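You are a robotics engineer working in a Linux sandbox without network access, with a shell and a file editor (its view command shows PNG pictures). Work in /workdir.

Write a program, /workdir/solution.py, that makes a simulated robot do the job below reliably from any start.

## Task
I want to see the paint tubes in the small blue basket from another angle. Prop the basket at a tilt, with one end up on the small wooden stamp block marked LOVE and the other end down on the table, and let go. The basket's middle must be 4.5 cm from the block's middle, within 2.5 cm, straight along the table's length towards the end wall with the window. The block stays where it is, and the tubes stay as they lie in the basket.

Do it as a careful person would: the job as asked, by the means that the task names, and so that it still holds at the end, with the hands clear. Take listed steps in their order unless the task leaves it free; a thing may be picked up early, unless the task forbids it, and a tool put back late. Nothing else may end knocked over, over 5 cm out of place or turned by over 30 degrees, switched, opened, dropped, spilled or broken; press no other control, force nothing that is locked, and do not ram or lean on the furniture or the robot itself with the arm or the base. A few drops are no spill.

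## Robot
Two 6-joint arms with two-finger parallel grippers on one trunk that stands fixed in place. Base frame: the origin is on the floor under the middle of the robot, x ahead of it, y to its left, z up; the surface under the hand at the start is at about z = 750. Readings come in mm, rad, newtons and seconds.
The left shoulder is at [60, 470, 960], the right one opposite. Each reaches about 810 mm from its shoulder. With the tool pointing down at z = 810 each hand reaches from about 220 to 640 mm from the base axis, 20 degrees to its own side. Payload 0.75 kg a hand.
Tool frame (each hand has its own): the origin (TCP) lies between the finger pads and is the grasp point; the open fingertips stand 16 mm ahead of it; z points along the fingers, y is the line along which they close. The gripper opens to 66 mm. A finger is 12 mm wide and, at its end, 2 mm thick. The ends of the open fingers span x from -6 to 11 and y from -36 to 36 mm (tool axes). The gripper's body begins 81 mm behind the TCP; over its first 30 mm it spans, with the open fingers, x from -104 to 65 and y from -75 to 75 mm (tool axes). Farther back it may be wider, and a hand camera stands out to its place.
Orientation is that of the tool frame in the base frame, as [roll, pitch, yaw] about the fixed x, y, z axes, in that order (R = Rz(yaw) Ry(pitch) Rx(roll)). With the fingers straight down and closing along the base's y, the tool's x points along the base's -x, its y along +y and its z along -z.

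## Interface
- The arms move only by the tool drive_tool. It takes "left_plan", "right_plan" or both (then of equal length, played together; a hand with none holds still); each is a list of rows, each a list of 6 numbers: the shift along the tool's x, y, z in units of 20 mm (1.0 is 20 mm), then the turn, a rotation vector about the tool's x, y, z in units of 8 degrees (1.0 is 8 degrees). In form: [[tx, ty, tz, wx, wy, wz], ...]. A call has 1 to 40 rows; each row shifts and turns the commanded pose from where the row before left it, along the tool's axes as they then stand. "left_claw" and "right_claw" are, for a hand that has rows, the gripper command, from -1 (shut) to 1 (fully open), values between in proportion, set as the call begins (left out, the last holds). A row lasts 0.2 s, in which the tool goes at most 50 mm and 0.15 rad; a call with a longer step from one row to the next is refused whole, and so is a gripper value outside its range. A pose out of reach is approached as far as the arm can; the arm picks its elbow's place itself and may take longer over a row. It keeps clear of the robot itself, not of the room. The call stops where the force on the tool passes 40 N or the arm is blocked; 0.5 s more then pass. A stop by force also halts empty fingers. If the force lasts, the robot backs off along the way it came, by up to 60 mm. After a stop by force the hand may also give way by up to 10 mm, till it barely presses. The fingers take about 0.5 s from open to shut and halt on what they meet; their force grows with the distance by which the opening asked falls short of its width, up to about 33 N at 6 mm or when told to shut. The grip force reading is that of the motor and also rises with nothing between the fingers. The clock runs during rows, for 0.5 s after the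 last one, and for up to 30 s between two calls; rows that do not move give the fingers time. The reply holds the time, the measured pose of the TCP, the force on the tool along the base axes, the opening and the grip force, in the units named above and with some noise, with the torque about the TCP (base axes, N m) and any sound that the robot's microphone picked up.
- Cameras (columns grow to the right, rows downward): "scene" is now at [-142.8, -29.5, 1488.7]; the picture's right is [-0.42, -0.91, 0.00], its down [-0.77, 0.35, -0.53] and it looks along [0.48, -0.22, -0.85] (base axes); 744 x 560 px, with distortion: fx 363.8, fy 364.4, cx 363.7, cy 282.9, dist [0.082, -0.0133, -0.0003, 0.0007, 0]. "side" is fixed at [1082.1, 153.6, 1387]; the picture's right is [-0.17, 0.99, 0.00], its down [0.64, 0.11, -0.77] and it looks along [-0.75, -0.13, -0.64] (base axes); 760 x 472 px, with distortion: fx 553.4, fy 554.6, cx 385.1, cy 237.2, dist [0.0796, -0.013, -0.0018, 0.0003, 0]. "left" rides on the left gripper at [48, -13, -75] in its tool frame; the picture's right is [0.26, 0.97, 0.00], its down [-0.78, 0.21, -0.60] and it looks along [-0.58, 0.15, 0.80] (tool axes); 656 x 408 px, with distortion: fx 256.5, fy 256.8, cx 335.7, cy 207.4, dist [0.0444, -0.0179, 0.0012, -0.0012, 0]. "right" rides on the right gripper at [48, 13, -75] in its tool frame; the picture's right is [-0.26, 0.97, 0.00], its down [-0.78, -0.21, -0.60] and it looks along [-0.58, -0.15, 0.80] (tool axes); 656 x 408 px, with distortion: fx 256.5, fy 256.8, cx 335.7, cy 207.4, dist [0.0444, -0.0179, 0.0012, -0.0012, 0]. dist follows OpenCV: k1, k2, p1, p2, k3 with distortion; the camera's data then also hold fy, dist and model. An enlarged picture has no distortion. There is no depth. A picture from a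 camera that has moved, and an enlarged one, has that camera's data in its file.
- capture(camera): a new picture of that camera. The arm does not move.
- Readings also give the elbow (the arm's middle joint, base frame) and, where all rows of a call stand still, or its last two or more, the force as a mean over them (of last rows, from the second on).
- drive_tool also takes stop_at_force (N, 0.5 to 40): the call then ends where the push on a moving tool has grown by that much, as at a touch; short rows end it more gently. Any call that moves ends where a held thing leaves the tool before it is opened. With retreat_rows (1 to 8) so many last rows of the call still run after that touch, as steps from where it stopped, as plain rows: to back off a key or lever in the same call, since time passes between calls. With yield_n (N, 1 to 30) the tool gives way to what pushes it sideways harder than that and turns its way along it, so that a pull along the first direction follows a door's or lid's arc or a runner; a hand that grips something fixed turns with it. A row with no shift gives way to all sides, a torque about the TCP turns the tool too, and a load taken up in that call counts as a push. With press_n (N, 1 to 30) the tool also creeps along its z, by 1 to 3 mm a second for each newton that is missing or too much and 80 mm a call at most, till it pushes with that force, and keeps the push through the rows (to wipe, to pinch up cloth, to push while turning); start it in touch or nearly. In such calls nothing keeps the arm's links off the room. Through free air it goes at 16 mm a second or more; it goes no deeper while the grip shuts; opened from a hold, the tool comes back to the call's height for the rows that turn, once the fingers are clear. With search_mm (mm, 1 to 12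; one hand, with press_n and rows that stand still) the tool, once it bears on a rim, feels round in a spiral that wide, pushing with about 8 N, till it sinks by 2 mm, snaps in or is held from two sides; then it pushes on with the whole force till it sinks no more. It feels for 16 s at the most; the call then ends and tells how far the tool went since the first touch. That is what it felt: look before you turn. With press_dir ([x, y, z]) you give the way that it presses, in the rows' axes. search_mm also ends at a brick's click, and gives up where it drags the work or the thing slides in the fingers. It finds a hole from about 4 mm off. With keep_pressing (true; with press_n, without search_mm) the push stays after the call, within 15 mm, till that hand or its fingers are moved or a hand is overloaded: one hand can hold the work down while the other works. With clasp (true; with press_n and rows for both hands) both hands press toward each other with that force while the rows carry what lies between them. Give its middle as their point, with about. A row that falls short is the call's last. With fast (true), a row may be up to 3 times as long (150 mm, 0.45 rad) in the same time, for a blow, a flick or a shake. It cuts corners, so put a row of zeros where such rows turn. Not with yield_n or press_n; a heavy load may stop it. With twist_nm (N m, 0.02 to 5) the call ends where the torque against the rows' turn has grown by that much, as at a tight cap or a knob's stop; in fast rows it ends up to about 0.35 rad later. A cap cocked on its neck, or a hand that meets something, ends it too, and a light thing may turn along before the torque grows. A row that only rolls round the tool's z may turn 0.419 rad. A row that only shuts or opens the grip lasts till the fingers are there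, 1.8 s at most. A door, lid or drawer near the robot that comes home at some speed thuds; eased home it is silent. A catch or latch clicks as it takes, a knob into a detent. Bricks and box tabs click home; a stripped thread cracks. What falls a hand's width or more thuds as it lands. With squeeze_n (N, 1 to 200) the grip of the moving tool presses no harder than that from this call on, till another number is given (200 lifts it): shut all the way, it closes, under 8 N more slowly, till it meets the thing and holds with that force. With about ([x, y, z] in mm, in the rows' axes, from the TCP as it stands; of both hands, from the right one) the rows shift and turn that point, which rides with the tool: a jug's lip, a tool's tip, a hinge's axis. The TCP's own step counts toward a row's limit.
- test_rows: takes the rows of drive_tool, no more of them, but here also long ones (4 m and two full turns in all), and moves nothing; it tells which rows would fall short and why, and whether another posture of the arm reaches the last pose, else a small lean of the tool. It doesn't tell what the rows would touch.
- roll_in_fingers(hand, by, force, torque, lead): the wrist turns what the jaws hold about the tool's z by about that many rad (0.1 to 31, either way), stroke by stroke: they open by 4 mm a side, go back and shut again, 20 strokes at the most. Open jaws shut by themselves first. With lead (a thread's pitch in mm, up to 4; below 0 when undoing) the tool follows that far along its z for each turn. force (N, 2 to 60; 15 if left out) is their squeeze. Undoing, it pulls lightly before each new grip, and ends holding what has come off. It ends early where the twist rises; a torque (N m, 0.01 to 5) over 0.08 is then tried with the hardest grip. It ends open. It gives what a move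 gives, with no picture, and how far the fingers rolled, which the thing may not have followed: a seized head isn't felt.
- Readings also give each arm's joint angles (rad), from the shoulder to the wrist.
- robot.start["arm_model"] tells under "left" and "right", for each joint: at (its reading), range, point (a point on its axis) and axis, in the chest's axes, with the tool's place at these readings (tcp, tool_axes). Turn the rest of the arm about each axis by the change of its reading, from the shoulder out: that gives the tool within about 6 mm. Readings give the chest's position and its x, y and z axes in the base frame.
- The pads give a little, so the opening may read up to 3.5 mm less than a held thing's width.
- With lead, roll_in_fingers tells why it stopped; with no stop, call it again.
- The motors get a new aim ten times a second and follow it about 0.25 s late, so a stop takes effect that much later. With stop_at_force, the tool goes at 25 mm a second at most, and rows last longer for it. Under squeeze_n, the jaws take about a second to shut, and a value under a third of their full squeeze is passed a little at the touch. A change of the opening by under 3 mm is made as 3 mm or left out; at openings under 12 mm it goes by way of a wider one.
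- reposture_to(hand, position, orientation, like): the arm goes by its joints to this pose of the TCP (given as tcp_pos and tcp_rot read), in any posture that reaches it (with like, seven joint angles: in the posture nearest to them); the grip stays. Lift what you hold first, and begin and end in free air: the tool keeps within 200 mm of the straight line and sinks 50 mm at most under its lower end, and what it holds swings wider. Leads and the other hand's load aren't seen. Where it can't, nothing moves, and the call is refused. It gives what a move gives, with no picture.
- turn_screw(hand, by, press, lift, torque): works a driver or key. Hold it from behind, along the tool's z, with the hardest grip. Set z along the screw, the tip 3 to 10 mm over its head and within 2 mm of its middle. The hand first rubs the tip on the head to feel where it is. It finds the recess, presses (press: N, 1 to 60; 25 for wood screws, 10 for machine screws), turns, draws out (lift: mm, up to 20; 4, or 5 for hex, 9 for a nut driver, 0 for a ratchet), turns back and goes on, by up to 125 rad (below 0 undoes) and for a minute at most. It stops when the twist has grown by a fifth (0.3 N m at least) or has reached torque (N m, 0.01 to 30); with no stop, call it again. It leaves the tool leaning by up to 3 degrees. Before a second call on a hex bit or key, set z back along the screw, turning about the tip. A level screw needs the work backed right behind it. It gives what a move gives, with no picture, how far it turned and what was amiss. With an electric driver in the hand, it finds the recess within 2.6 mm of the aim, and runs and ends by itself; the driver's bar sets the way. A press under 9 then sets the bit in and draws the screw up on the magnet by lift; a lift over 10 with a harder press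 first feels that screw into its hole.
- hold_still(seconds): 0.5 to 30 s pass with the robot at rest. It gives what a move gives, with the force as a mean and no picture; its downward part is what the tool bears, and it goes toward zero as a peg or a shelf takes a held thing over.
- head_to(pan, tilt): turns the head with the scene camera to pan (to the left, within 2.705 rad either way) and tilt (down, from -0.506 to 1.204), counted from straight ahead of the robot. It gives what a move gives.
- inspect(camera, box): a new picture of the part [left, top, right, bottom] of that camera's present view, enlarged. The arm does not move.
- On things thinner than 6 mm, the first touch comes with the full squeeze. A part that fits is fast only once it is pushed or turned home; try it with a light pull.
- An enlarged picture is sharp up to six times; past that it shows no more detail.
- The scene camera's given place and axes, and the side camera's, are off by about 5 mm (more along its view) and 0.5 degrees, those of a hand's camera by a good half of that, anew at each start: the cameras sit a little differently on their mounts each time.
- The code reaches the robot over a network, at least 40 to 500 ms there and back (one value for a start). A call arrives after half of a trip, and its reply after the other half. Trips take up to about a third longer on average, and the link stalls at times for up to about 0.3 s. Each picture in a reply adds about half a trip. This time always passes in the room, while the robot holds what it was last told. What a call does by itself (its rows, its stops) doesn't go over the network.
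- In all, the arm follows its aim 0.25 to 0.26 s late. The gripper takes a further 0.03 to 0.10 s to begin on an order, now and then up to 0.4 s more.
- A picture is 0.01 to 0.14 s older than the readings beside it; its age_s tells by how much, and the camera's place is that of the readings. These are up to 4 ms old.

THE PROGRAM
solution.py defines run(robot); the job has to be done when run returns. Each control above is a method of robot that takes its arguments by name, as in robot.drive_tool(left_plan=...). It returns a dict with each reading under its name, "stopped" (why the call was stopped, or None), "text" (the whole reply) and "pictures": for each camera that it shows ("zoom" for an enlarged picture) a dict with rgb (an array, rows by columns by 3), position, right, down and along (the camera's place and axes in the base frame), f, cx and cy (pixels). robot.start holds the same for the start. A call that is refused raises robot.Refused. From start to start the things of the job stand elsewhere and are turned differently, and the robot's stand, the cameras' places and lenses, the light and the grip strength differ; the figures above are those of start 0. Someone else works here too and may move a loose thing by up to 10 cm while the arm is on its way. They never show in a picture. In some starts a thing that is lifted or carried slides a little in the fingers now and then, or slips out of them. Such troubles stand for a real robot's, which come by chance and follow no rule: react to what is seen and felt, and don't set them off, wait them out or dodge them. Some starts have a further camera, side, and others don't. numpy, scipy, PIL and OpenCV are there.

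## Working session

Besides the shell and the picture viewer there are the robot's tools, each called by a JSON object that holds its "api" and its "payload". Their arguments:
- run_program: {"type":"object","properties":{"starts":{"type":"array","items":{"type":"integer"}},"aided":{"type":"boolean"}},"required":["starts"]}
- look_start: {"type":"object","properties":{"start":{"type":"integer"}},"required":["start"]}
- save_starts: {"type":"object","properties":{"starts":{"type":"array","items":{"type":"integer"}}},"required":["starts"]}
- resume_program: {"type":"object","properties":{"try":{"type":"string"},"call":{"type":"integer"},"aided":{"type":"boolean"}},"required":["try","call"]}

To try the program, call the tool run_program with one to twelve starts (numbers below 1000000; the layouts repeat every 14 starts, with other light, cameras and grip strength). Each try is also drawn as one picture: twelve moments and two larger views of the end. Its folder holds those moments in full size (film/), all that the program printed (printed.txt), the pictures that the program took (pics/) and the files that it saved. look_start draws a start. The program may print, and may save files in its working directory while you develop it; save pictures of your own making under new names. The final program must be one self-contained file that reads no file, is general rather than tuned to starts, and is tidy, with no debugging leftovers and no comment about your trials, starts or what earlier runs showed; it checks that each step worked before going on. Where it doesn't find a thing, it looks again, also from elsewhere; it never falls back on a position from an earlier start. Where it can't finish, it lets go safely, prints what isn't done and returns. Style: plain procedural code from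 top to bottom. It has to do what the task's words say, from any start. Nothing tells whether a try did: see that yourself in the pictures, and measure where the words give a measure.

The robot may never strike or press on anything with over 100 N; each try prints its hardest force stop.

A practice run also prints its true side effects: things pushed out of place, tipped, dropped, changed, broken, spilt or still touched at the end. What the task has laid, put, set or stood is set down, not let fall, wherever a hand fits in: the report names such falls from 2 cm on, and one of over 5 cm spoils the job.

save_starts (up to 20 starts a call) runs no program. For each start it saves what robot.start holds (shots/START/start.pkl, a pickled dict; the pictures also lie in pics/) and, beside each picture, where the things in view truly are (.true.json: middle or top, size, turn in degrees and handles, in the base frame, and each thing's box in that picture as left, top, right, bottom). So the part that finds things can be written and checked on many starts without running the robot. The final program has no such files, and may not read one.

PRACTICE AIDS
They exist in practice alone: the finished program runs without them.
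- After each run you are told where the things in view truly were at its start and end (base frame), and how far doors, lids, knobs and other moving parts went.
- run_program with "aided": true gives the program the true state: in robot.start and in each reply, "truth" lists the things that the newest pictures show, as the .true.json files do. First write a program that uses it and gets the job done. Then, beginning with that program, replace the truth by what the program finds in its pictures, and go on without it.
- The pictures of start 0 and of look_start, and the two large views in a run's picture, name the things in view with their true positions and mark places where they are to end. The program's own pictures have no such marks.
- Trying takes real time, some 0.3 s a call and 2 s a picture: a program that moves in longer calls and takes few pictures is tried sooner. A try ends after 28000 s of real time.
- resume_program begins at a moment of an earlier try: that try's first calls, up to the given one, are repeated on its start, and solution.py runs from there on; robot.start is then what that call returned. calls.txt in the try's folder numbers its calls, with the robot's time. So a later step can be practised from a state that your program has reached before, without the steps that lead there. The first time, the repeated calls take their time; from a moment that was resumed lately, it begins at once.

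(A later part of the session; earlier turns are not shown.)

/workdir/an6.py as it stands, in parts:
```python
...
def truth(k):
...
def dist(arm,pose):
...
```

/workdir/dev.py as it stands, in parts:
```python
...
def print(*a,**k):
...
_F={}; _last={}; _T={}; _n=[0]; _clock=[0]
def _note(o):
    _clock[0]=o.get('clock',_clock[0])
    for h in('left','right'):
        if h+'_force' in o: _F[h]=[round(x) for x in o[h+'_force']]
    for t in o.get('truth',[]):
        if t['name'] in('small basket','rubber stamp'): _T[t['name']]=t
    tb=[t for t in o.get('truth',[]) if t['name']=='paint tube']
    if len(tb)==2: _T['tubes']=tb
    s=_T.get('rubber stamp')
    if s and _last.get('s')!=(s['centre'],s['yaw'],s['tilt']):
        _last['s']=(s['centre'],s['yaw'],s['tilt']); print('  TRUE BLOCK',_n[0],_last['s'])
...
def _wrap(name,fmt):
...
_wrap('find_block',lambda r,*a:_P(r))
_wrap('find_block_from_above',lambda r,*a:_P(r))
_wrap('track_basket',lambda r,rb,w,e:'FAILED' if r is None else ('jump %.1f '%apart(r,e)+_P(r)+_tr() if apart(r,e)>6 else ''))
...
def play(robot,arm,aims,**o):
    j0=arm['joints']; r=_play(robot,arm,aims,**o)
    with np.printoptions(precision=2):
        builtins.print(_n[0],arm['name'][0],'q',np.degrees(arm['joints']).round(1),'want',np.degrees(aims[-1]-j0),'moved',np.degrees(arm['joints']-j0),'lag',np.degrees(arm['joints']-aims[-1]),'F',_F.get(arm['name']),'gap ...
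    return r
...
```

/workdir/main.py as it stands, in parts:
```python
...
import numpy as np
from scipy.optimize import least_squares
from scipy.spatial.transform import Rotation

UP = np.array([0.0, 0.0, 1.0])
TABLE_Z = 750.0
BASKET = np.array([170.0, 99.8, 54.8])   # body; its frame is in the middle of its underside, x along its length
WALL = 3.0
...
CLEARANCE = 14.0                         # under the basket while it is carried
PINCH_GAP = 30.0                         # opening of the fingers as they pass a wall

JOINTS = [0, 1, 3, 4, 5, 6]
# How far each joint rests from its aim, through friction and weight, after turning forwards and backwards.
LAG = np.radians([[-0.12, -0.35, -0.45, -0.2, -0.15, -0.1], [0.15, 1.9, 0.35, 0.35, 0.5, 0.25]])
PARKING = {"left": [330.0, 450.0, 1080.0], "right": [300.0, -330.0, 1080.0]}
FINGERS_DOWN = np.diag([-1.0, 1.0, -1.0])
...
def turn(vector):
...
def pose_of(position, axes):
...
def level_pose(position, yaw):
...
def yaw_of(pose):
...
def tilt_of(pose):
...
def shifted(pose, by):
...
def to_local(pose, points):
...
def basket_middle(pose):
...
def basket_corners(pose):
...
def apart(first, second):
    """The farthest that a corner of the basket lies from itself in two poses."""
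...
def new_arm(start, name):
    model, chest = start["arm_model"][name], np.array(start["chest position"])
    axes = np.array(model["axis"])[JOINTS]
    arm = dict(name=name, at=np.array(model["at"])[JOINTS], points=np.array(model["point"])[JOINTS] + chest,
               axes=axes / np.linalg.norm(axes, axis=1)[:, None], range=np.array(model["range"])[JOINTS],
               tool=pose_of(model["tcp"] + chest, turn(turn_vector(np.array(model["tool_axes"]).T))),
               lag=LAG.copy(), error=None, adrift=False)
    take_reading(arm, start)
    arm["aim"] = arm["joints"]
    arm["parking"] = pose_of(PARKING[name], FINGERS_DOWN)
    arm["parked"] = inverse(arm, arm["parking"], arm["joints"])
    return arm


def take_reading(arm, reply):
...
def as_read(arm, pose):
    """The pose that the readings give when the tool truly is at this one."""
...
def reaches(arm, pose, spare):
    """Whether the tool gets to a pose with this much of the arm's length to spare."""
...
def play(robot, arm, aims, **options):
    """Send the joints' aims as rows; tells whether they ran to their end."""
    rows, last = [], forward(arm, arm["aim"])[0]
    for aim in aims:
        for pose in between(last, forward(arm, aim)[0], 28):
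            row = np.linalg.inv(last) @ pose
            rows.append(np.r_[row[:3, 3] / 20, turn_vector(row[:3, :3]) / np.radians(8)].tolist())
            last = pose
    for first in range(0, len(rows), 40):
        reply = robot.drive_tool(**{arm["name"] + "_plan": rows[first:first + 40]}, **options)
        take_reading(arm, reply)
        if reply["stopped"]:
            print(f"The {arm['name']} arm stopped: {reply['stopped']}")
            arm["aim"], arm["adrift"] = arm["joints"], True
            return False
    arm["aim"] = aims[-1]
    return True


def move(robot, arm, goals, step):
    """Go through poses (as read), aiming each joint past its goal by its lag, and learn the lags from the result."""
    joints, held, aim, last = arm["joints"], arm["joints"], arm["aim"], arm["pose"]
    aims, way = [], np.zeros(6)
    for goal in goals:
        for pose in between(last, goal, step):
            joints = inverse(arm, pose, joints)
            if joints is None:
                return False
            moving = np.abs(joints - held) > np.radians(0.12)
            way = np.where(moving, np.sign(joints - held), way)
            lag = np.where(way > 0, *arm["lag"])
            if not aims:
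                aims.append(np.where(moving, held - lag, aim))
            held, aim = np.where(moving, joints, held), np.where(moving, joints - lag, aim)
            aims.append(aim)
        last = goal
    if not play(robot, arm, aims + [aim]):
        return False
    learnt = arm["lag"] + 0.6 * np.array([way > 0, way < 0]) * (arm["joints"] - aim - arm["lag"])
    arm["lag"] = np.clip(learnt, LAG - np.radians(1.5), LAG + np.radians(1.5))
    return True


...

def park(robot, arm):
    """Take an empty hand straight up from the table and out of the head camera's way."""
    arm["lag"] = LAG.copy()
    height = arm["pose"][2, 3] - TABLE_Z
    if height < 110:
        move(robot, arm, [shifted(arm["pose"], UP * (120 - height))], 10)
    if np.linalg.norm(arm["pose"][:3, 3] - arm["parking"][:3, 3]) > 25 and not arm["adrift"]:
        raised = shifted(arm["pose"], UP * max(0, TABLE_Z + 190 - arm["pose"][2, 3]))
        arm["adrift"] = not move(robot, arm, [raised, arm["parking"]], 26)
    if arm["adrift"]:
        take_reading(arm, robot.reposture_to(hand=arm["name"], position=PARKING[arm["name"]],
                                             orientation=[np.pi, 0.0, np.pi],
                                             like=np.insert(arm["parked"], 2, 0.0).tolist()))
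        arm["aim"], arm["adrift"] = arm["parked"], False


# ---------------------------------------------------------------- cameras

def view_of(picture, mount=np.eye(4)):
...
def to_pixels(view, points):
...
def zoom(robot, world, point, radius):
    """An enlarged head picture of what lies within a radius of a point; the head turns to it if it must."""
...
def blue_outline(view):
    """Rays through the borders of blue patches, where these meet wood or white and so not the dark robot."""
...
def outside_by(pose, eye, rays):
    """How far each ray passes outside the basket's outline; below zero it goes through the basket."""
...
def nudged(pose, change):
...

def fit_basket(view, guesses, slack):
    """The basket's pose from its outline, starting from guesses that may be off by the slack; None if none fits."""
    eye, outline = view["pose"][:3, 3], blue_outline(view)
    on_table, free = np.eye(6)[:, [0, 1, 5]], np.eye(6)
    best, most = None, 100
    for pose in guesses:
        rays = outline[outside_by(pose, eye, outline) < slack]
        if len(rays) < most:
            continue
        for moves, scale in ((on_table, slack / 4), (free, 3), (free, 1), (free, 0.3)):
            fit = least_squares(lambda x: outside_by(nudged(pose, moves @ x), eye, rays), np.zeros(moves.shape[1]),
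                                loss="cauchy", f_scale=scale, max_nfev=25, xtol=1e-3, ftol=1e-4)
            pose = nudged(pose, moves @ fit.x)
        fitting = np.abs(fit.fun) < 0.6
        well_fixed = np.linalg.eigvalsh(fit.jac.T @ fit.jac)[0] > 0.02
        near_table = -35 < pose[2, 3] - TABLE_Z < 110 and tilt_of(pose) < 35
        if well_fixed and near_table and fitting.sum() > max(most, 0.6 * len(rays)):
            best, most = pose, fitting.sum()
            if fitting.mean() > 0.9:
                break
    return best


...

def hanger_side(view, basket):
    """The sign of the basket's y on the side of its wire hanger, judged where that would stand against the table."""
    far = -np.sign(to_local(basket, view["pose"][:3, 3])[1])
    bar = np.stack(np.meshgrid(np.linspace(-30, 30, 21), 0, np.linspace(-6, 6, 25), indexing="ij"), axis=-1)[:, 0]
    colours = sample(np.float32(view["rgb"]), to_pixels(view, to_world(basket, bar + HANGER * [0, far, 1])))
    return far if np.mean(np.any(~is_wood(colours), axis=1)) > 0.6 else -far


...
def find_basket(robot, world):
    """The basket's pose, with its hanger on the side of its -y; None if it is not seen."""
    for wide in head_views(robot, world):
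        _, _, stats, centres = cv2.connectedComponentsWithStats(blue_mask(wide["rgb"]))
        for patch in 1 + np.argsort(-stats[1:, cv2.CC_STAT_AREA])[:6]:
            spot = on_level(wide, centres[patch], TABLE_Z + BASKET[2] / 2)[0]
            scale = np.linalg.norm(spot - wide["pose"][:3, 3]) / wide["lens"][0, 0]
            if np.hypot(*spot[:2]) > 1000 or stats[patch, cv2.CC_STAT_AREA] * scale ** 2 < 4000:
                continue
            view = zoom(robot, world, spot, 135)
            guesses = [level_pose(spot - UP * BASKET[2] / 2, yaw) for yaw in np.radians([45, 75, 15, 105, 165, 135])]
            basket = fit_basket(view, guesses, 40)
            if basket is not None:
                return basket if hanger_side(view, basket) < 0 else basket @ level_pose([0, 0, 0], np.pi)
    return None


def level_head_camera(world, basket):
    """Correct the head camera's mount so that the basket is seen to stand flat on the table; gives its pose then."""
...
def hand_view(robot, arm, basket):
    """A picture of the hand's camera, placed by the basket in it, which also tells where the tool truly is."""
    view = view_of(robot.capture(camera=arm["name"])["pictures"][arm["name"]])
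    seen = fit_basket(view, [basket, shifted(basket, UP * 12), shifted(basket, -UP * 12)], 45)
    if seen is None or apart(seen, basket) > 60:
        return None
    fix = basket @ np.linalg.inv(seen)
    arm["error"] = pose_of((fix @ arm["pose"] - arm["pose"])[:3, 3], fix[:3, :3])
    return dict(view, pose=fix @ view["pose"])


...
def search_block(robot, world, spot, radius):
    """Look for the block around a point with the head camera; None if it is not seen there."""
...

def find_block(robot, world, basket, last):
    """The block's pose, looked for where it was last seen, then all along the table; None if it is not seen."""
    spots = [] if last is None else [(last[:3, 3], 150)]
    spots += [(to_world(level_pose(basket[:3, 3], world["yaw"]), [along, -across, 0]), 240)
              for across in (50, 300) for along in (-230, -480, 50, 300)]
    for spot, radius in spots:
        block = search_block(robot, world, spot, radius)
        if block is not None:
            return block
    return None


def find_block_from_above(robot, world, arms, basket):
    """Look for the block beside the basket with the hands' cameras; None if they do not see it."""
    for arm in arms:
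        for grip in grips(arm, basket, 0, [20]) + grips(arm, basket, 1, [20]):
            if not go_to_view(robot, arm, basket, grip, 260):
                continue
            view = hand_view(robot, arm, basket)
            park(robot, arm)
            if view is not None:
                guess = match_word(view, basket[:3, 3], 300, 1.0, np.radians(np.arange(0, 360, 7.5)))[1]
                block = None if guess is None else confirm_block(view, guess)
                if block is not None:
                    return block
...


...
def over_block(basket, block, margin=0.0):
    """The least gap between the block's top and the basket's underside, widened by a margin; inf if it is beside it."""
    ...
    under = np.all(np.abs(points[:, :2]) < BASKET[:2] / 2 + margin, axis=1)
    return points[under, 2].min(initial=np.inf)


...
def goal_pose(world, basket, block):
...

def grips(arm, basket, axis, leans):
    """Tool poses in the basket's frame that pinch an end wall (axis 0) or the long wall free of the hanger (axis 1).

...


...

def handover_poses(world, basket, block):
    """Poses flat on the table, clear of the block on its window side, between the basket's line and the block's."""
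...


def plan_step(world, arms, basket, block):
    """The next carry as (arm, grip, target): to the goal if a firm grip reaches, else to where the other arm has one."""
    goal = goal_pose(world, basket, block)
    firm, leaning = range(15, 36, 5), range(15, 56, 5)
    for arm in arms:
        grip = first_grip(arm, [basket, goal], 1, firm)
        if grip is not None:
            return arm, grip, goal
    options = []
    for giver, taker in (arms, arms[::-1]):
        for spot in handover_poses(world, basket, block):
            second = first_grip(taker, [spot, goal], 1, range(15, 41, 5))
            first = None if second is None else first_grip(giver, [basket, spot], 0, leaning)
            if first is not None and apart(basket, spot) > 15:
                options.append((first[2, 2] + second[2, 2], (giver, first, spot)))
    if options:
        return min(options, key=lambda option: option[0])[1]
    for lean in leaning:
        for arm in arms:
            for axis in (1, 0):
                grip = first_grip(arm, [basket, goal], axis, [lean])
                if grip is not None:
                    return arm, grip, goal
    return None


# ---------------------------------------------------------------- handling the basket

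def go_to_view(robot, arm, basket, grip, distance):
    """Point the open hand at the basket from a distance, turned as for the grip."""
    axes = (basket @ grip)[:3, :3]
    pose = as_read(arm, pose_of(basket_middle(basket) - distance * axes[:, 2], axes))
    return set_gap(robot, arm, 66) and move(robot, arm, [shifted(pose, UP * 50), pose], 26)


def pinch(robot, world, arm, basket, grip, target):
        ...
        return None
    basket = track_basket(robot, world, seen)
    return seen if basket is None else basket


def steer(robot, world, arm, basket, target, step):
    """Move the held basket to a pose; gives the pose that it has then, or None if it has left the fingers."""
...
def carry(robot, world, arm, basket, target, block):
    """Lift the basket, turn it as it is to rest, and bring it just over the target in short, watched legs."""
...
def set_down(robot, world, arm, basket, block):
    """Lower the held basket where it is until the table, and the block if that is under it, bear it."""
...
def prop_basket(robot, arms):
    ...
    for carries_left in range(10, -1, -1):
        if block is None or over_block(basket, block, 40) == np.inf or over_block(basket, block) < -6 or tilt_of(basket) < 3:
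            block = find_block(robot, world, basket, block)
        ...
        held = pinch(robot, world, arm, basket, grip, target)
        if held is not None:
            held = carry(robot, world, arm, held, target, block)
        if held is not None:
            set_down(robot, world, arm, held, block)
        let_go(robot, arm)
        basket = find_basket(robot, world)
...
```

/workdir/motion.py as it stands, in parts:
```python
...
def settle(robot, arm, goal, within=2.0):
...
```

```bash
cd /workdir; cat > an7.py <<'E'
import json,sys
from PIL import Image
import main
from main import *
np.set_printoptions(precision=1,suppress=True,linewidth=200)
def load(p):
    d=json.load(open(p+'.json')); d['rgb']=np.array(Image.open(p+'.png').convert('RGB')); return d
def P(p): return 'None' if p is None else '%s y%.1f p%.1f r%.1f'%(p[:3,3],np.degrees(yaw_of(p)),np.degrees(np.arcsin(-p[2,0])),np.degrees(np.arcsin(p[2,1])))
if __name__=='__main__':
    D='runs/007_start0/pics/'
    w=dict(mount=np.eye(4),scene=load(D+'004_scene'))
    b=fit_basket(view_of(load(D+'005_zoom')),[level_pose([622,160,745],np.pi/4)],30); b=level_head_camera(w,b); print(P(b))
    ims=[]
    for n,c in (('086',[596,122,799]),('089',[565,88,798]),('091',[535,53,789]),('094',[504,18,790]),('096',[506,15,789]),('098',[506,15,789])):
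        try: v=view_of(load(D+n+'_zoom'),w['mount'])
        except Exception as e: print(e); continue
        pose=level_pose(np.array(c)+[-0.3,6,-39],np.pi/4)
        eye=v['pose'][:3,3]; o=blue_outline(v); r=outside_by(pose,eye,o)
        print(n,len(o),'inside',(r<-4).sum(),P(pose),'->',P(fit_basket(v,[pose],30)))
        im=v['rgb'].copy()
        for p,x in zip(to_pixels(v,eye+o*500),r): cv2.circle(im,tuple(np.int32(p)),2,(0,255,0) if abs(x)<4 else (255,0,255),-1)
        Image.fromarray(im).save(f't_{n}.png')
E
python3 an7.py; python3 mont.py m.png 3 0.7 t_0*.png
```

```text
[627.2 158.8 750. ] y45.2 p0.0 r0.0
086 368 inside 117 [595.7 128.  760. ] y45.0 p-0.0 r0.0 -> [595.4 128.2 759.8] y45.2 p0.4 r0.0
089 377 inside 142 [564.7  94.  759. ] y45.0 p-0.0 r0.0 -> None
091 399 inside 156 [534.7  59.  750. ] y45.0 p-0.0 r0.0 -> NoneTraceback (most recent call last):
  File "/workdir/an7.py", line 19, in <module>
    print(n,len(o),'inside',(r<-4).sum(),P(pose),'->',P(fit_basket(v,[pose],30)))
                                                        ~~~~~~~~~~^^^^^^^^^^^^^
  File "/workdir/main.py", line 352, in fit_basket
    fit = least_squares(lambda x: outside_by(nudged(pose, moves @ x), eye, rays), np.zeros(moves.shape[1]),
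                        loss="cauchy", f_scale=scale, max_nfev=25, xtol=1e-3, ftol=1e-4)
    return func(*args, **kwargs)
    result = trf(vector_fun.fun, vector_fun.jac, x0, f0, J0, lb, ub, ftol, xtol,
                 gtol, max_nfev, x_scale, loss_function, tr_solver,
                 tr_options.copy(), verbose, callback=callback_wrapped)
    return trf_no_bounds(
        fun, jac, x0, f0, J0, ftol, xtol, gtol, max_nfev, x_scale,
        loss_function, tr_solver, tr_options, verbose, callback=callback)
    f_new = fun(x_new)
    self._update_fun()
    ~~~~~~~~~~~~~~~~^^
    self.f = self.fun_wrapped(xp_copy(self.x))
             ~~~~~~~~~~~~~~~~^^^^^^^^^^^^^^^^^
    return np.atleast_1d(self.fun(x))
                         ~~~~~~~~^^^
    return self.f(x, *self.args, **self.kwargs)
           ~~~~~~^^^^^^^^^^^^^^^^^^^^^^^^^^^^^^
  File "/workdir/main.py", line 352, in <lambda>
    fit = least_squares(lambda x: outside_by(nudged(pose, moves @ x), eye, rays), np.zeros(moves.shape[1]),
                                  ~~~~~~~~~~^^^^^^^^^^^^^^^^^^^^^^^^^^^^^^^^^^^^
  File "/workdir/main.py", line 335, in outside_by
    return angles.max(axis=1) * np.linalg.norm(first + second, axis=1)[angles.argmax(axis=1)] / 2
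           ~~~~~~~~~~^^^^^^^^
    return umr_maximum(a, axis, None, out, keepdims, initial, where)
ValueError: zero-size array to reduction operation maximum which has no identity
```

View /workdir/m.png

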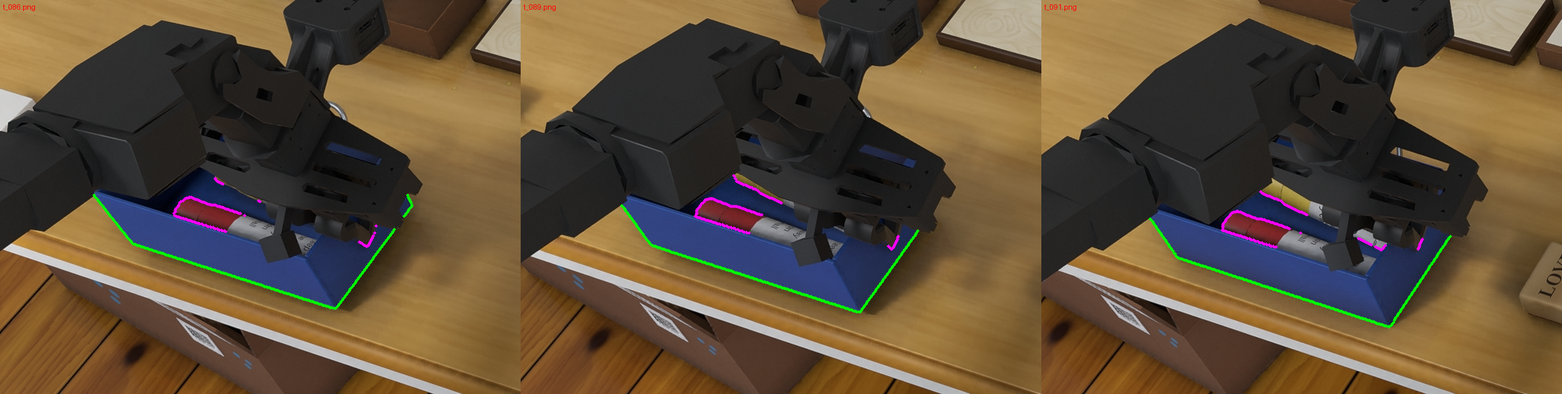

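```bash
cd /workdir; ls runs/007_start12/pics | grep -E "left.png|right.png" | head -5; python3 mont.py m.png 2 0.8 runs/007_start0/pics/014_left.png runs/007_start12/pics/014_left.png $(ls runs/007_start12/pics/*_right.png | sed -n 2p) runs/007_start0/pics/111_right.png
```

```text
000_left.png
000_right.png
014_left.png
057_right.png
068_right.png
```

View /workdir/m.png

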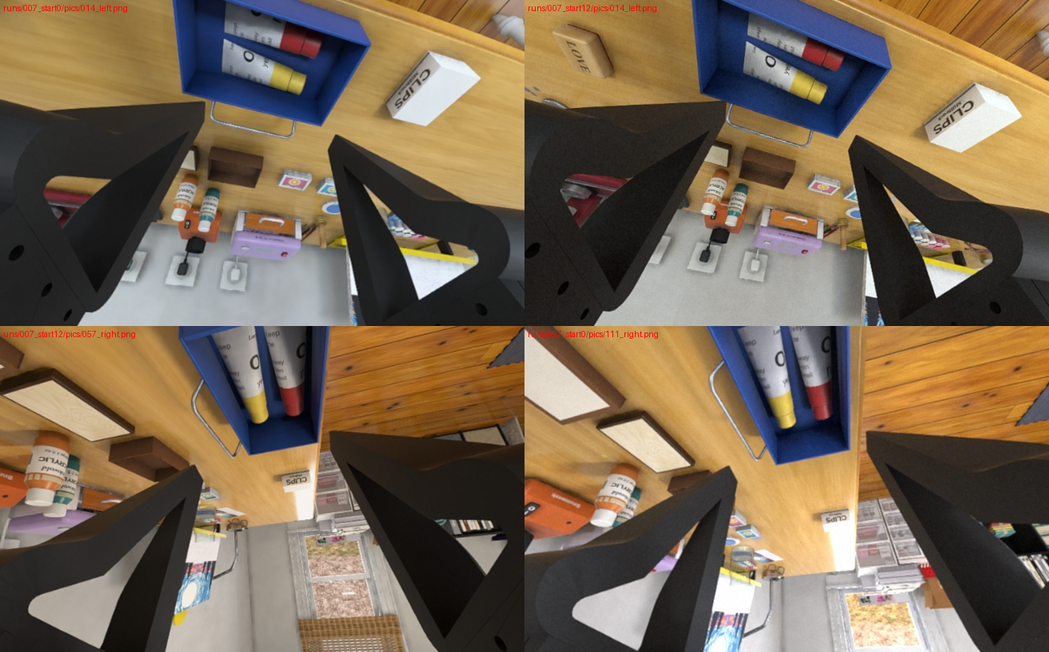

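```bash
cd /workdir; cat > an8.py <<'E'
from an6 import *
st=pickle.load(open('shots/0/start.pkl','rb'))
B=level_pose([520,40,750],np.pi/4)
for name,axis,leans in(('left',0,[30,45]),('right',1,[20,35])):
    arm=new_arm(st,name); v=view_of(st['pictures'][name]); M=np.linalg.inv(arm['pose'])@v['pose']
    for g in grips(arm,B,axis,leans)[(1 if axis==0 else 0)::(2 if axis==0 else 1)]:
        ax=(B@g)[:3,:3]
        for off in ([0,0,170],[-30,0,170],[-45,0,170],[-60,0,170],[-80,0,160],[-100,0,150],[-100,0,170]):
            T=pose_of(basket_middle(B)-ax@off,ax); px=to_pixels(dict(v,pose=T@M),basket_corners(B))
            print(name,round(np.degrees(np.arccos(-g[2,2]))),off,px.min(0),px.max(0),'tcp',to_local(B,T[:3,3]),'d',dist(arm,T),'grip d',dist(arm,B@g))
E
python3 an8.py
```

```text
left 30 [0, 0, 170] [209. -38.] [462. 165.] tcp [  0.  85. 175.] d 466  grip d 540 
left 30 [-30, 0, 170] [211.  16.] [440. 188.] tcp [  0. 111. 160.] d 437  grip d 540 
left 30 [-45, 0, 170] [211.  39.] [431. 199.] tcp [ -0. 124. 152.] d 422  grip d 540 
left 30 [-60, 0, 170] [212.  60.] [423. 209.] tcp [ -0. 137. 145.] d 407  grip d 540 
left 30 [-80, 0, 160] [208.  89.] [415. 226.] tcp [  0. 149. 126.] d 391  grip d 540 
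left 30 [-100, 0, 150] [203. 116.] [409. 244.] tcp [ -0. 162. 107.] d 375  grip d 540 
left 30 [-100, 0, 170] [213. 110.] [404. 233.] tcp [  0. 172. 125.] d 369  grip d 540 
left 45 [0, 0, 170] [206. -37.] [464. 157.] tcp [ -0. 120. 148.] d 377  grip d 499 
left 45 [-30, 0, 170] [208.  20.] [443. 180.] tcp [  0. 141. 126.] d 352  grip d 499 
left 45 [-45, 0, 170] [209.  44.] [434. 190.] tcp [  0. 152. 116.] d 340  grip d 499 
left 45 [-60, 0, 170] [210.  66.] [426. 200.] tcp [  0. 163. 105.] d 328  grip d 499 
left 45 [-80, 0, 160] [205.  96.] [418. 217.] tcp [  0. 170.  84.] d 319  grip d 499 
left 45 [-100, 0, 150] [201. 125.] [411. 234.] tcp [  0. 177.  63.] d 312  grip d 499 
left 45 [-100, 0, 170] [211. 117.] [407. 224.] tcp [ -0. 191.  77.] d 298  grip d 499 
right 20 [0, 0, 170] [220. -86.] [403. 182.] tcp [-58.   0. 187.] d 584  grip d 597 
right 20 [-30, 0, 170] [244. -24.] [406. 203.] tcp [-86.  -0. 177.] d 555  grip d 597 
right 20 [-45, 0, 170] [255.   3.] [407. 212.] tcp [-100.    0.  172.] d 540  grip d 597 
right 20 [-60, 0, 170] [264.  28.] [408. 222.] tcp [-115.   -0.  167.] d 525  grip d 597 
right 20 [-80, 0, 160] [273.  59.] [412. 238.] tcp [-130.    0.  150.] d 506  grip d 597 
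right 20 [-100, 0, 150] [281.  89.] [418. 255.] tcp [-145.   -0.  134.] d 487  grip d 597 
right 20 [-100, 0, 170] [285.  84.] [411. 244.] tcp [-152.    0.  153.] d 485  grip d 597 
right 35 [0, 0, 170] [223. -88.] [405. 169.] tcp [-98.  -0. 167.] d 490  grip d 551 
right 35 [-30, 0, 170] [246. -20.] [410. 190.] tcp [-122.    0.  149.] d 462  grip d 551 
right 35 [-45, 0, 170] [256.  10.] [412. 199.] tcp [-134.    0.  141.] d 448  grip d 551 
right 35 [-60, 0, 170] [264.  36.] [414. 208.] tcp [-147.    0.  132.] d 435  grip d 551 
right 35 [-80, 0, 160] [272.  70.] [420. 224.] tcp [-157.    0.  113.] d 421  grip d 551 
right 35 [-100, 0, 150] [280. 102.] [426. 240.] tcp [-168.   -0.   93.] d 408  grip d 551 
right 35 [-100, 0, 170] [284.  95.] [418. 230.] tcp [-179.   -0.  109.] d 398  grip d 551 
```

```bash
cd /workdir; cp main.py main_v1.py; python3 - <<'E'
s=open('main.py').read()
def rep(a,b):
    global s
    assert s.count(a)==1,(s.count(a),a)
    s=s.replace(a,b)
def cut(a,b,new):
    global s
    i=s.index(a); j=s.index(b,i); s=s[:i]+new+s[j:]
rep("from scipy.optimize import least_squares\n","")
rep("PARKING = {","LOAD_LAG = np.radians([[0, 0, 0, 0, 0, 0], [0, 0.9, 0.5, 0, 0.1, 0]])   # what the basket's weight adds to that\nPARKING = {")
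rep("lag=LAG.copy(), error=None, adrift=False)","lag=LAG, error=None)")
rep("""            arm["aim"], arm["adrift"] = arm["joints"], True
""","""            arm["aim"] = arm["joints"]
""")
rep("""    learnt = arm["lag"] + 0.6 * np.array([way > 0, way < 0]) * (arm["joints"] - aim - arm["lag"])
    arm["lag"] = np.clip(learnt, LAG - np.radians(1.5), LAG + np.radians(1.5))
""","""    if step < 20:
        learnt = arm["lag"] + 0.7 * np.array([way > 0, way < 0]) * (arm["joints"] - aim - arm["lag"])
        arm["lag"] = np.clip(learnt, LAG - np.radians(1.0), LAG + np.radians(2.2))
""")
rep('''and learn the lags from the result."""''','''; slow moves improve the lags."""'''.replace('; slow','slow'))
s=s.replace("by its lag, slow moves improve","by its lag; slow moves improve")
cut("def park(","# ---------------------------------------------------------------- cameras",'''def park(robot, arm):
    """Take an empty hand straight up from the table and out of the head camera's way."""
    arm["lag"] = LAG
    for _ in range(5):
        if arm["pose"][2, 3] < TABLE_Z + 105:
            move(robot, arm, [shifted(arm["pose"], UP * (TABLE_Z + 120 - arm["pose"][2, 3]))], 10)
    arm["lag"] = LAG
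    for _ in range(3):
        if np.linalg.norm(arm["pose"][:3, 3] - arm["parking"][:3, 3]) < 25:
            return
        raised = shifted(arm["pose"], UP * max(0, TABLE_Z + 190 - arm["pose"][2, 3]))
        move(robot, arm, [raised, arm["parking"]], 26)
    take_reading(arm, robot.reposture_to(hand=arm["name"], position=PARKING[arm["name"]], orientation=[np.pi, 0, np.pi],
                                         like=np.insert(arm["parked"], 2, 0.0).tolist()))
    arm["aim"] = arm["parked"]


''')
cut("def fit_basket(","def hanger_side(",'''def settle(guess, eye, rays, slack):
    """The pose near a guess whose outline most rays touch: first slid along the table, then free in all six ways."""
    on_table, free = np.array([0.01, 0.01, 1e6, 1e6, 1e6, 0.01]), np.full(6, 0.02)
    change = np.zeros(6)
    for scale, stiffness in [(slack / 4, on_table)] * 8 + [(scale, free) for scale in np.geomspace(3, 0.3, 14)]:
        misses = np.array([outside_by(nudged(guess, change + probe), eye, rays) for probe in np.eye(7, 6) / 100])
        miss, slopes = misses[-1], (misses[:-1] - misses[-1]) * 100
        weighted = slopes / (1 + (miss / scale) ** 2) / np.where(miss < -3 * scale, 4, 1)
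        step = np.linalg.solve(weighted @ slopes.T + np.diag(stiffness), weighted @ miss + stiffness * change)
        change = np.clip(change - step, -80, 80)
    return nudged(guess, change), miss, np.linalg.eigvalsh(weighted @ slopes.T)


def fit_basket(view, guesses, slack, share):
    """The basket's pose from guesses that may be off by the slack; None unless that share of the outline fits it."""
    eye, outline = view["pose"][:3, 3], blue_outline(view)
    best, most = None, 80
    for guess in guesses:
        rays = outline[outside_by(guess, eye, outline) < slack]
        if len(rays) < most:
            continue
        pose, miss, firmness = settle(guess, eye, rays, slack)
        fitting = np.sum(np.abs(miss) < 0.6)
        near_table = -35 < pose[2, 3] - TABLE_Z < 110 and tilt_of(pose) < 35
        if near_table and firmness[0] > 0.002 and fitting > max(most, share * len(rays), 4 * np.sum(miss > 2)):
            best, most = pose, fitting
            if fitting > 0.9 * len(rays):
                break
    return best


def track_basket(robot, world, expected):
    return fit_basket(zoom(robot, world, basket_middle(expected), 125), [expected], 30, 0.3)


''')
rep("basket = fit_basket(view, guesses, 40)","basket = fit_basket(view, guesses, 40, 0.65)")
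rep("shifted(basket, -UP * 12)], 45)","shifted(basket, -UP * 12)], 45, 0.5)")
open('main.py','w').write(s)
E
sed -i 's/fit_basket(v,\[pose\],30)/fit_basket(v,[pose],30,.3)/; s/np.pi\/4)\],30); b=level/np.pi\/4)],30,.65); b=level/' an7.py
python3 - <<'E'
s=open('/workdir/an7.py').read()
s=s.replace("        im=v['rgb'].copy()","""        for d in ([0,0,0,0,0,0],[8,-5,6,2,-2,3],[-5,8,-10,-3,1,-2],[10,10,14,0,0,0]):
            g=nudged(pose,np.array(d,float)); rays=o[outside_by(g,eye,o)<30]; p,m,f=settle(g,eye,rays,30); print('    ',P(p),(abs(m)<.6).sum(),(m>2).sum(),len(m),np.round(f*1000))
        im=v['rgb'].copy()""")
open('/workdir/an7.py','w').write(s)
E
time python3 an7.py
```

```text
[627.1 158.8 750. ] y45.2 p0.0 r0.0
086 368 inside 117 [595.7 128.  760. ] y45.0 p-0.0 r0.0 -> [595.4 128.3 759.7] y45.2 p0.4 r0.0
     [595.4 128.3 759.7] y45.2 p0.4 r0.0 251 0 368 [    89.   1925.   3921.  40124.  93724. 182403.]
     [595.5 128.4 759.6] y45.3 p0.3 r0.0 251 0 368 [    88.   1924.   3918.  40124.  93721. 182340.]
     [596.  128.5 759. ] y45.3 p0.3 r0.0 251 0 368 [    84.   1917.   3905.  39893.  93498. 182001.]
     [595.3 128.3 759.9] y45.2 p0.4 r0.0 251 0 368 [    88.   1923.   3917.  40120.  93667. 182269.]
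089 377 inside 142 [564.7  94.  759. ] y45.0 p-0.0 r0.0 -> [563.6  95.  759. ] y45.3 p0.1 r0.7
     [563.6  95.  759. ] y45.3 p0.1 r0.7 235 0 377 [    11.   1011.   3380.  38275.  79813. 177861.]
     [563.9  95.1 758.6] y45.3 p0.1 r0.7 235 0 377 [    11.   1006.   3368.  38239.  79617. 177755.]
     [565.5  95.6 756.8] y45.4 p-0.1 r0.8 235 0 377 [    11.    983.   3295.  37943.  78775. 176969.]
     [562.9  94.9 759.7] y45.2 p0.2 r0.7 235 0 377 [    11.   1013.   3383.  38351.  79805. 177780.]
091 399 inside 156 [534.7  59.  750. ] y45.0 p-0.0 r0.0 -> [534.3  58.9 750.3] y45.1 p-0.1 r-0.1
     [534.3  58.9 750.3] y45.1 p-0.1 r-0.1 243 0 399 [    18.   1084.   2985.  38660.  85796. 177549.]
     [534.5  58.9 750. ] y45.1 p-0.1 r-0.1 243 0 399 [    18.   1078.   2975.  38623.  85597. 177466.]
     [535.8  59.2 748.5] y45.2 p-0.3 r0.0 243 0 399 [    18.   1052.   2916.  38456.  84791. 176611.]
     [533.5  58.7 751.3] y45.0 p0.1 r-0.1 243 0 399 [    17.   1087.   2983.  38672.  85730. 177433.]
094 333 inside 94 [503.7  24.  751. ] y45.0 p-0.0 r0.0 -> [504.2  23.4 750.8] y45.2 p-0.1 r-1.0
     [504.2  23.4 750.8] y45.2 p-0.1 r-1.0 238 0 333 [     8.    759.   2274.  39209.  75653. 173870.]
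     [504.5  23.5 750.5] y45.2 p-0.2 r-1.0 238 0 333 [     8.    754.   2266.  39162.  75538. 173804.]
     [506.1  23.8 748.4] y45.4 p-0.4 r-0.7 238 0 333 [     9.    746.   2235.  38944.  75306. 173484.]
     [502.7  23.1 752.7] y45.1 p0.1 r-1.2 238 0 333 [     7.    760.   2226.  39279.  75238. 173395.]
096 354 inside 96 [505.7  21.  750. ] y45.0 p-0.0 r0.0 -> [506.7  21.  748.8] y45.6 p-0.4 r-0.9
     [506.7  21.  748.8] y45.6 p-0.4 r-0.9 258 0 354 [   271.    697.   2217.  46946.  67234. 194032.]
     [506.8  21.  748.8] y45.6 p-0.4 r-0.9 258 0 354 [   270.    690.   2200.  46893.  66983. 193913.]
     [506.9  21.  748.6] y45.6 p-0.4 r-0.8 258 0 354 [   270.    696.   2223.  46908.  67250. 193852.]
     [506.6  21.  749.1] y45.6 p-0.4 r-0.9 258 0 354 [   268.    695.   2192.  46801.  66865. 193585.]
098 345 inside 102 [505.7  21.  750. ] y45.0 p-0.0 r0.0 -> [506.4  20.8 749.9] y45.5 p-0.3 r-0.3
     [506.4  20.8 749.9] y45.5 p-0.3 r-0.3 243 0 345 [     5.    723.   2253.  39273.  67185. 175422.]
     [506.7  20.8 749.6] y45.5 p-0.3 r-0.3 243 0 345 [     5.    721.   2246.  39199.  67172. 175365.]
     [508.5  21.2 747.2] y45.7 p-0.6 r0.0 243 0 345 [     6.    722.   2277.  39094.  67284. 175532.]
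     [504.7  20.5 752.1] y45.3 p0.0 r-0.5 243 0 345 [     4.    722.   2160.  39301.  66593. 174763.]
real	0m2.578s
user	0m2.532s
sys	0m0.134s
```

```bash
cd /workdir; python3 - <<'E'
s=open('main.py').read()
def rep(a,b):
    global s
    assert s.count(a)==1,(s.count(a),a)
    s=s.replace(a,b)
def cut(a,b,new):
    global s
    i=s.index(a); j=s.index(b,i); s=s[:i]+new+s[j:]
rep("np.array([0.01, 0.01, 1e6, 1e6, 1e6, 0.01]), np.full(6, 0.02)","np.array([0.01, 0.01, 1e6, 1e6, 1e6, 0.01]), np.full(6, 0.007)")
rep('''    """The pose near a guess whose outline most rays touch: first slid along the table, then free in all six ways."""''',
'''    """Fit the basket's outline to rays, first sliding it on the level, then freely, with weak springs to the guess.

    Gives the pose, each ray's miss and how firmly the rays fix the pose in its loosest direction."""''')
rep("np.linalg.eigvalsh(weighted @ slopes.T)\n","np.linalg.eigvalsh(weighted @ slopes.T)[0]\n")
rep("firmness[0] > 0.002","firmness > 0.002")
rep("PINCH_GAP = 30.0 ","PINCH_GAP = 30.0 ")
rep("\nJOINTS = [","LONG_WALL = np.array([0.0, 1.0, 0.0])    # outward normal of the long wall that is free of the hanger\n\nJOINTS = [")
rep("grips(arm, basket, 0, [20]) + grips(arm, basket, 1, [20]):","[grip_on(arm, basket, wall, 35) for wall in (far_wall(basket), LONG_WALL)]:")
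cut("def grips(","def handover_poses(",'''def far_wall(basket):
    """The outward normal of the end wall away from the robot, where a hand hides least from the head camera."""
    return np.array([np.sign(basket[:2, 0] @ basket[:2, 3]), 0.0, 0.0])


def grip_on(arm, basket, wall, lean):
    """The tool's pose in the basket's frame that pinches a wall, leaning in its plane away from the shoulder.

    The fingers go as deep as the tubes let them and as their tapering back edge clears the neighbouring wall."""
    along = np.cross(UP, wall)
    along = -along * np.sign(to_local(basket, arm["points"][1]) @ along)
    half = np.abs(along) @ BASKET / 2 - WALL
    from_corner, sin, cos = min(half, 55), np.sin(np.radians(lean)), np.cos(np.radians(lean))
    depth = min((from_corner * (cos - 0.36 * sin) - 16) / (sin + 0.36 * cos), 14 if wall[0] else 9)
    ahead, back = sin * along - cos * UP, -cos * along - sin * UP
    spot = wall * (BASKET - WALL) / 2 + along * (from_corner - half) + UP * (BASKET[2] - depth)
    return pose_of(spot, np.c_[back, np.cross(ahead, back), ahead])


def grip_serves(arm, grip, poses, spare):
    return all(reaches(arm, pose @ grip, spare) and reaches(arm, shifted(pose @ grip, UP * 45), 0) for pose in poses)


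def first_grip(arm, poses, wall, most):
    """The grip on a wall, leaning by at most so much, with which the arm can have the basket at each of the poses.

    Leaning spares the arm's length but makes the pinch shallower, so the less it leans, the more it has to spare."""
    for lean in range(25, most + 1, 5):
        grip = grip_on(arm, poses[0], wall, lean)
        if grip_serves(arm, grip, poses, 8 + 2.2 * (55 - lean)):
            return grip
    return None


''')
cut("def plan_step(","# ---------------------------------------------------------------- handling",'''def plan_step(world, arms, basket, block):
    """The next carry as (arm, grip, target): to the goal by the long wall, else to where the other arm can do that."""
    goal, ends = goal_pose(world, basket, block), [far_wall(basket), -far_wall(basket)]
    for arm in arms:
        grip = first_grip(arm, [basket, goal], LONG_WALL, 45)
        if grip is not None:
            return arm, grip, goal
    spots = [spot for spot in handover_poses(world, basket, block) if apart(basket, spot) > 15]
    for wall in ends:
        options = []
        for giver, taker in (arms, arms[::-1]):
            for spot in spots:
                second = first_grip(taker, [spot, goal], LONG_WALL, 40)
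                first = None if second is None else first_grip(giver, [basket, spot], wall, 50)
                if first is not None:
                    options.append((first[2, 2] + second[2, 2], (giver, first, spot)))
        if options:
            return min(options, key=lambda option: option[0])[1]
    for wall in [LONG_WALL] + ends:
        for arm in arms:
            grip = first_grip(arm, [basket, goal], wall, 55)
            if grip is not None:
                return arm, grip, goal
    return None


''')
rep('''    """Point the open hand at the basket from a distance, turned as for the grip."""
    axes = (basket @ grip)[:3, :3]
    pose = as_read(arm, pose_of(basket_middle(basket) - distance * axes[:, 2], axes))
''','''    """Bring the open hand, turned nearly as for the grip, to where its camera sees the whole basket from a distance."""
    axes = (basket @ grip)[:3, :3] @ turn([0, np.radians(12), 0])
    pose = as_read(arm, pose_of(basket_middle(basket) - axes @ [-55, 0, distance], axes))
''')
rep('''    basket = track_basket(robot, world, seen)
    return seen if basket is None else basket
''','''    arm["lag"] = arm["lag"] + LOAD_LAG
    basket = track_basket(robot, world, seen)
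    return seen if basket is None else basket
''')
rep("        for _ in range(3):\n            basket = steer(","        for _ in range(5):\n            basket = steer(")
open('main.py','w').write(s)
E
cat > an9.py <<'E'
from an6 import *
import time
for k in range(14):
    st=pickle.load(open(f'shots/{k}/start.pkl','rb')); T=truth(k)
    arms=[new_arm(st,n) for n in('right','left')]
    c=np.array(T['small basket']['centre'])+7.5*b; c[2]=750
    B=level_pose(c,np.pi/4); s=np.array(T['rubber stamp']['centre'],float); s[2]=774; K=level_pose(s,-np.pi/4)
    w=dict(yaw=np.pi/4); out=[]; t=time.time()
    for i in range(3):
        arm,g,tg=plan_step(w,arms,B,K)
        ax=(B@g)[:3,:3]@turn([0,np.radians(12),0])
        out.append('%s lean %.0f (view %.0f) %s d %s %s to uv %.0f %.0f'%(arm['name'],np.degrees(np.arccos(-g[2,2])),np.degrees(np.arccos(-ax[2,2])),g[:3,3],dist(arm,B@g),dist(arm,tg@g),(tg[:3,3]-s)@a,-(tg[:3,3]-s)@b)); B=tg
        if tilt_of(tg)>3: break
    print(k,' | '.join(out),'%.1fs'%(time.time()-t))
E
python3 an9.py
```

```text
0 left lean 40 (view 28) [84.  0. 45.] d 554  515  to uv 125 -0 | right lean 30 (view 18) [-27.  48.  46.] d 527  448  to uv 45 -0 | right lean 25 (view 13) [-27.  48.  46.] d 463  463  to uv 45 -0 0.1s
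1 left lean 35 (view 23) [84.  0. 41.] d 542  525  to uv 138 -56 | right lean 30 (view 18) [-27.  48.  46.] d 530  432  to uv 45 -0 | right lean 25 (view 13) [-27.  48.  46.] d 448  448  to uv 45 -0 0.1s
2 left lean 35 (view 23) [84.  0. 41.] d 544  545  to uv 125 -0 | right lean 25 (view 13) [-27.  48.  46.] d 522  443  to uv 45 -0 | right lean 25 (view 13) [-27.  48.  46.] d 443  443  to uv 45 -0 0.1s
3 left lean 45 (view 33) [84.  0. 49.] d 554  554  to uv 125 -19 | right lean 30 (view 18) [-27.  48.  46.] d 535  455  to uv 45 -0 | right lean 25 (view 13) [-27.  48.  46.] d 471  471  to uv 45 -0 0.1s
4 left lean 50 (view 38) [84.  0. 54.] d 564  554  to uv 138 -26 | right lean 35 (view 23) [-27.  48.  46.] d 542  449  to uv 45 0 | right lean 25 (view 13) [-27.  48.  46.] d 479  479  to uv 45 0 0.1s
5 left lean 35 (view 23) [84.  0. 41.] d 539  526  to uv 138 -43 | right lean 30 (view 18) [-27.  48.  46.] d 533  436  to uv 45 -0 | right lean 25 (view 13) [-27.  48.  46.] d 451  451  to uv 45 -0 0.1s
6 left lean 35 (view 23) [84.  0. 41.] d 545  533  to uv 125 -52 | right lean 30 (view 18) [-27.  48.  46.] d 531  447  to uv 45 -0 | right lean 25 (view 13) [-27.  48.  46.] d 462  462  to uv 45 -0 0.1s
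7 left lean 45 (view 33) [84.  0. 49.] d 556  560  to uv 125 0 | right lean 30 (view 18) [-27.  48.  46.] d 525  445  to uv 45 -0 | right lean 25 (view 13) [-27.  48.  46.] d 461  461  to uv 45 -0 0.1s
8 left lean 40 (view 28) [-84.   0.  45.] d 535  545  to uv 138 -29 | right lean 40 (view 28) [-27.  48.  46.] d 550  456  to uv 45 0 | right lean 25 (view 13) [-27.  48.  46.] d 500  500  to uv 45 0 0.2s
9 left lean 45 (view 33) [84.  0. 49.] d 544  535  to uv 125 -39 | right lean 30 (view 18) [-27.  48.  46.] d 531  449  to uv 45 -0 | right lean 25 (view 13) [-27.  48.  46.] d 465  465  to uv 45 -0 0.1s
10 left lean 35 (view 23) [84.  0. 41.] d 535  504  to uv 138 -99 | right lean 30 (view 18) [-27.  48.  46.] d 529  427  to uv 45 -0 | right lean 25 (view 13) [-27.  48.  46.] d 443  443  to uv 45 -0 0.1s
11 right lean 45 (view 33) [-27.  48.  46.] d 553  384  to uv 45 -0 | right lean 25 (view 13) [-27.  48.  46.] d 440  440  to uv 45 -0 | right lean 25 (view 13) [-27.  48.  46.] d 440  440  to uv 45 -0 0.0s
12 left lean 40 (view 28) [84.  0. 45.] d 543  547  to uv 125 -43 | right lean 40 (view 28) [-27.  48.  46.] d 547  465  to uv 45 0 | right lean 25 (view 13) [-27.  48.  46.] d 509  509  to uv 45 0 0.1s
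13 left lean 40 (view 28) [84.  0. 45.] d 546  551  to uv 138 -0 | right lean 35 (view 23) [-27.  48.  46.] d 546  453  to uv 45 -0 | right lean 25 (view 13) [-27.  48.  46.] d 484  484  to uv 45 -0 0.1s
```

```bash
cd /workdir; python3 - <<'E'
s=open('main.py').read()
def rep(a,b):
    global s
    assert s.count(a)==1,(s.count(a),a)
    s=s.replace(a,b)
rep("return points[under, 2].min(initial=np.inf)","return -points[under, 2].max(initial=-np.inf)")
rep("if block is None or over_block(basket, block, 40) == np.inf or over_block(basket, block) < -6 or tilt_of(basket) < 3:","if block is None or basket[2, 3] < TABLE_Z + 6:")
rep("""        if held is not None:
            held = carry(robot, world, arm, held, target, block)
        if held is not None:
            set_down(robot, world, arm, held, block)
""","""        if held is not None and not block_moved(robot, world, block):
            held = carry(robot, world, arm, held, target, block)
            if held is not None:
                set_down(robot, world, arm, held, block)
""")
rep('''def find_block(robot''','''def block_moved(robot, world, block):
    seen = search_block(robot, world, block[:3, 3], 150)
    return seen is not None and np.linalg.norm(seen[:3, 3] - block[:3, 3]) > 8


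def find_block(robot''')
open('main.py','w').write(s)
d=open('dev.py').read()
d=d.replace("_wrap('find_block_from_above'","_wrap('block_moved',lambda r,*a:'MOVED' if r else '')\n_wrap('find_block_from_above'")
d=d.replace("_F[h]=[round(x) for x in o[h+'_force']]","_F[h]=[round(x) for x in o[h+'_force']]; _F[h+'m']=o[h+'_moment']")
d=d.replace("'F',_F.get(arm['name']),","'F',_F.get(arm['name']),_F.get(arm['name']+'m'),")
open('dev.py','w').write(d)
E
python3 an9.py | cut -c1-200; cat > mk.sh <<'E'
#!/bin/sh
cat main.py dev.py | sed 's/range(10, -1, -1)/range('${1:-10}', -1, -1)/' > solution.py
E
chmod +x mk.sh; ./mk.sh 4
```

```text
0 left lean 40 (view 28) [84.  0. 45.] d 554  515  to uv 125 -0 | right lean 30 (view 18) [-27.  48.  46.] d 527  496  to uv 39 -0 0.1s
1 left lean 35 (view 23) [84.  0. 41.] d 542  525  to uv 138 -56 | right lean 30 (view 18) [-27.  48.  46.] d 530  481  to uv 39 -0 0.1s
2 left lean 35 (view 23) [84.  0. 41.] d 544  545  to uv 125 -0 | right lean 25 (view 13) [-27.  48.  46.] d 522  493  to uv 39 -0 0.1s
3 left lean 45 (view 33) [84.  0. 49.] d 554  554  to uv 125 -19 | right lean 30 (view 18) [-27.  48.  46.] d 535  504  to uv 39 -0 0.1s
4 left lean 50 (view 38) [84.  0. 54.] d 564  554  to uv 138 -26 | right lean 35 (view 23) [-27.  48.  46.] d 542  495  to uv 39 0 0.1s
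5 left lean 35 (view 23) [84.  0. 41.] d 539  526  to uv 138 -43 | right lean 30 (view 18) [-27.  48.  46.] d 533  485  to uv 39 -0 0.1s
6 left lean 35 (view 23) [84.  0. 41.] d 545  533  to uv 125 -52 | right lean 30 (view 18) [-27.  48.  46.] d 531  496  to uv 39 -0 0.1s
7 left lean 45 (view 33) [84.  0. 49.] d 556  560  to uv 125 0 | right lean 30 (view 18) [-27.  48.  46.] d 525  494  to uv 39 -0 0.1s
8 left lean 40 (view 28) [-84.   0.  45.] d 535  545  to uv 138 -29 | right lean 40 (view 28) [-27.  48.  46.] d 550  499  to uv 39 0 0.2s
9 left lean 45 (view 33) [84.  0. 49.] d 544  535  to uv 125 -39 | right lean 30 (view 18) [-27.  48.  46.] d 531  498  to uv 39 -0 0.1s
10 left lean 35 (view 23) [84.  0. 41.] d 535  504  to uv 138 -99 | right lean 30 (view 18) [-27.  48.  46.] d 529  476  to uv 39 -0 0.1s
11 right lean 45 (view 33) [-27.  48.  46.] d 553  424  to uv 39 -0 0.0s
12 left lean 40 (view 28) [84.  0. 45.] d 543  547  to uv 125 -43 | right lean 40 (view 28) [-27.  48.  46.] d 547  508  to uv 39 0 0.1s
13 left lean 40 (view 28) [84.  0. 45.] d 546  551  to uv 138 -0 | right lean 35 (view 23) [-27.  48.  46.] d 546  500  to uv 39 -0 0.1s
```

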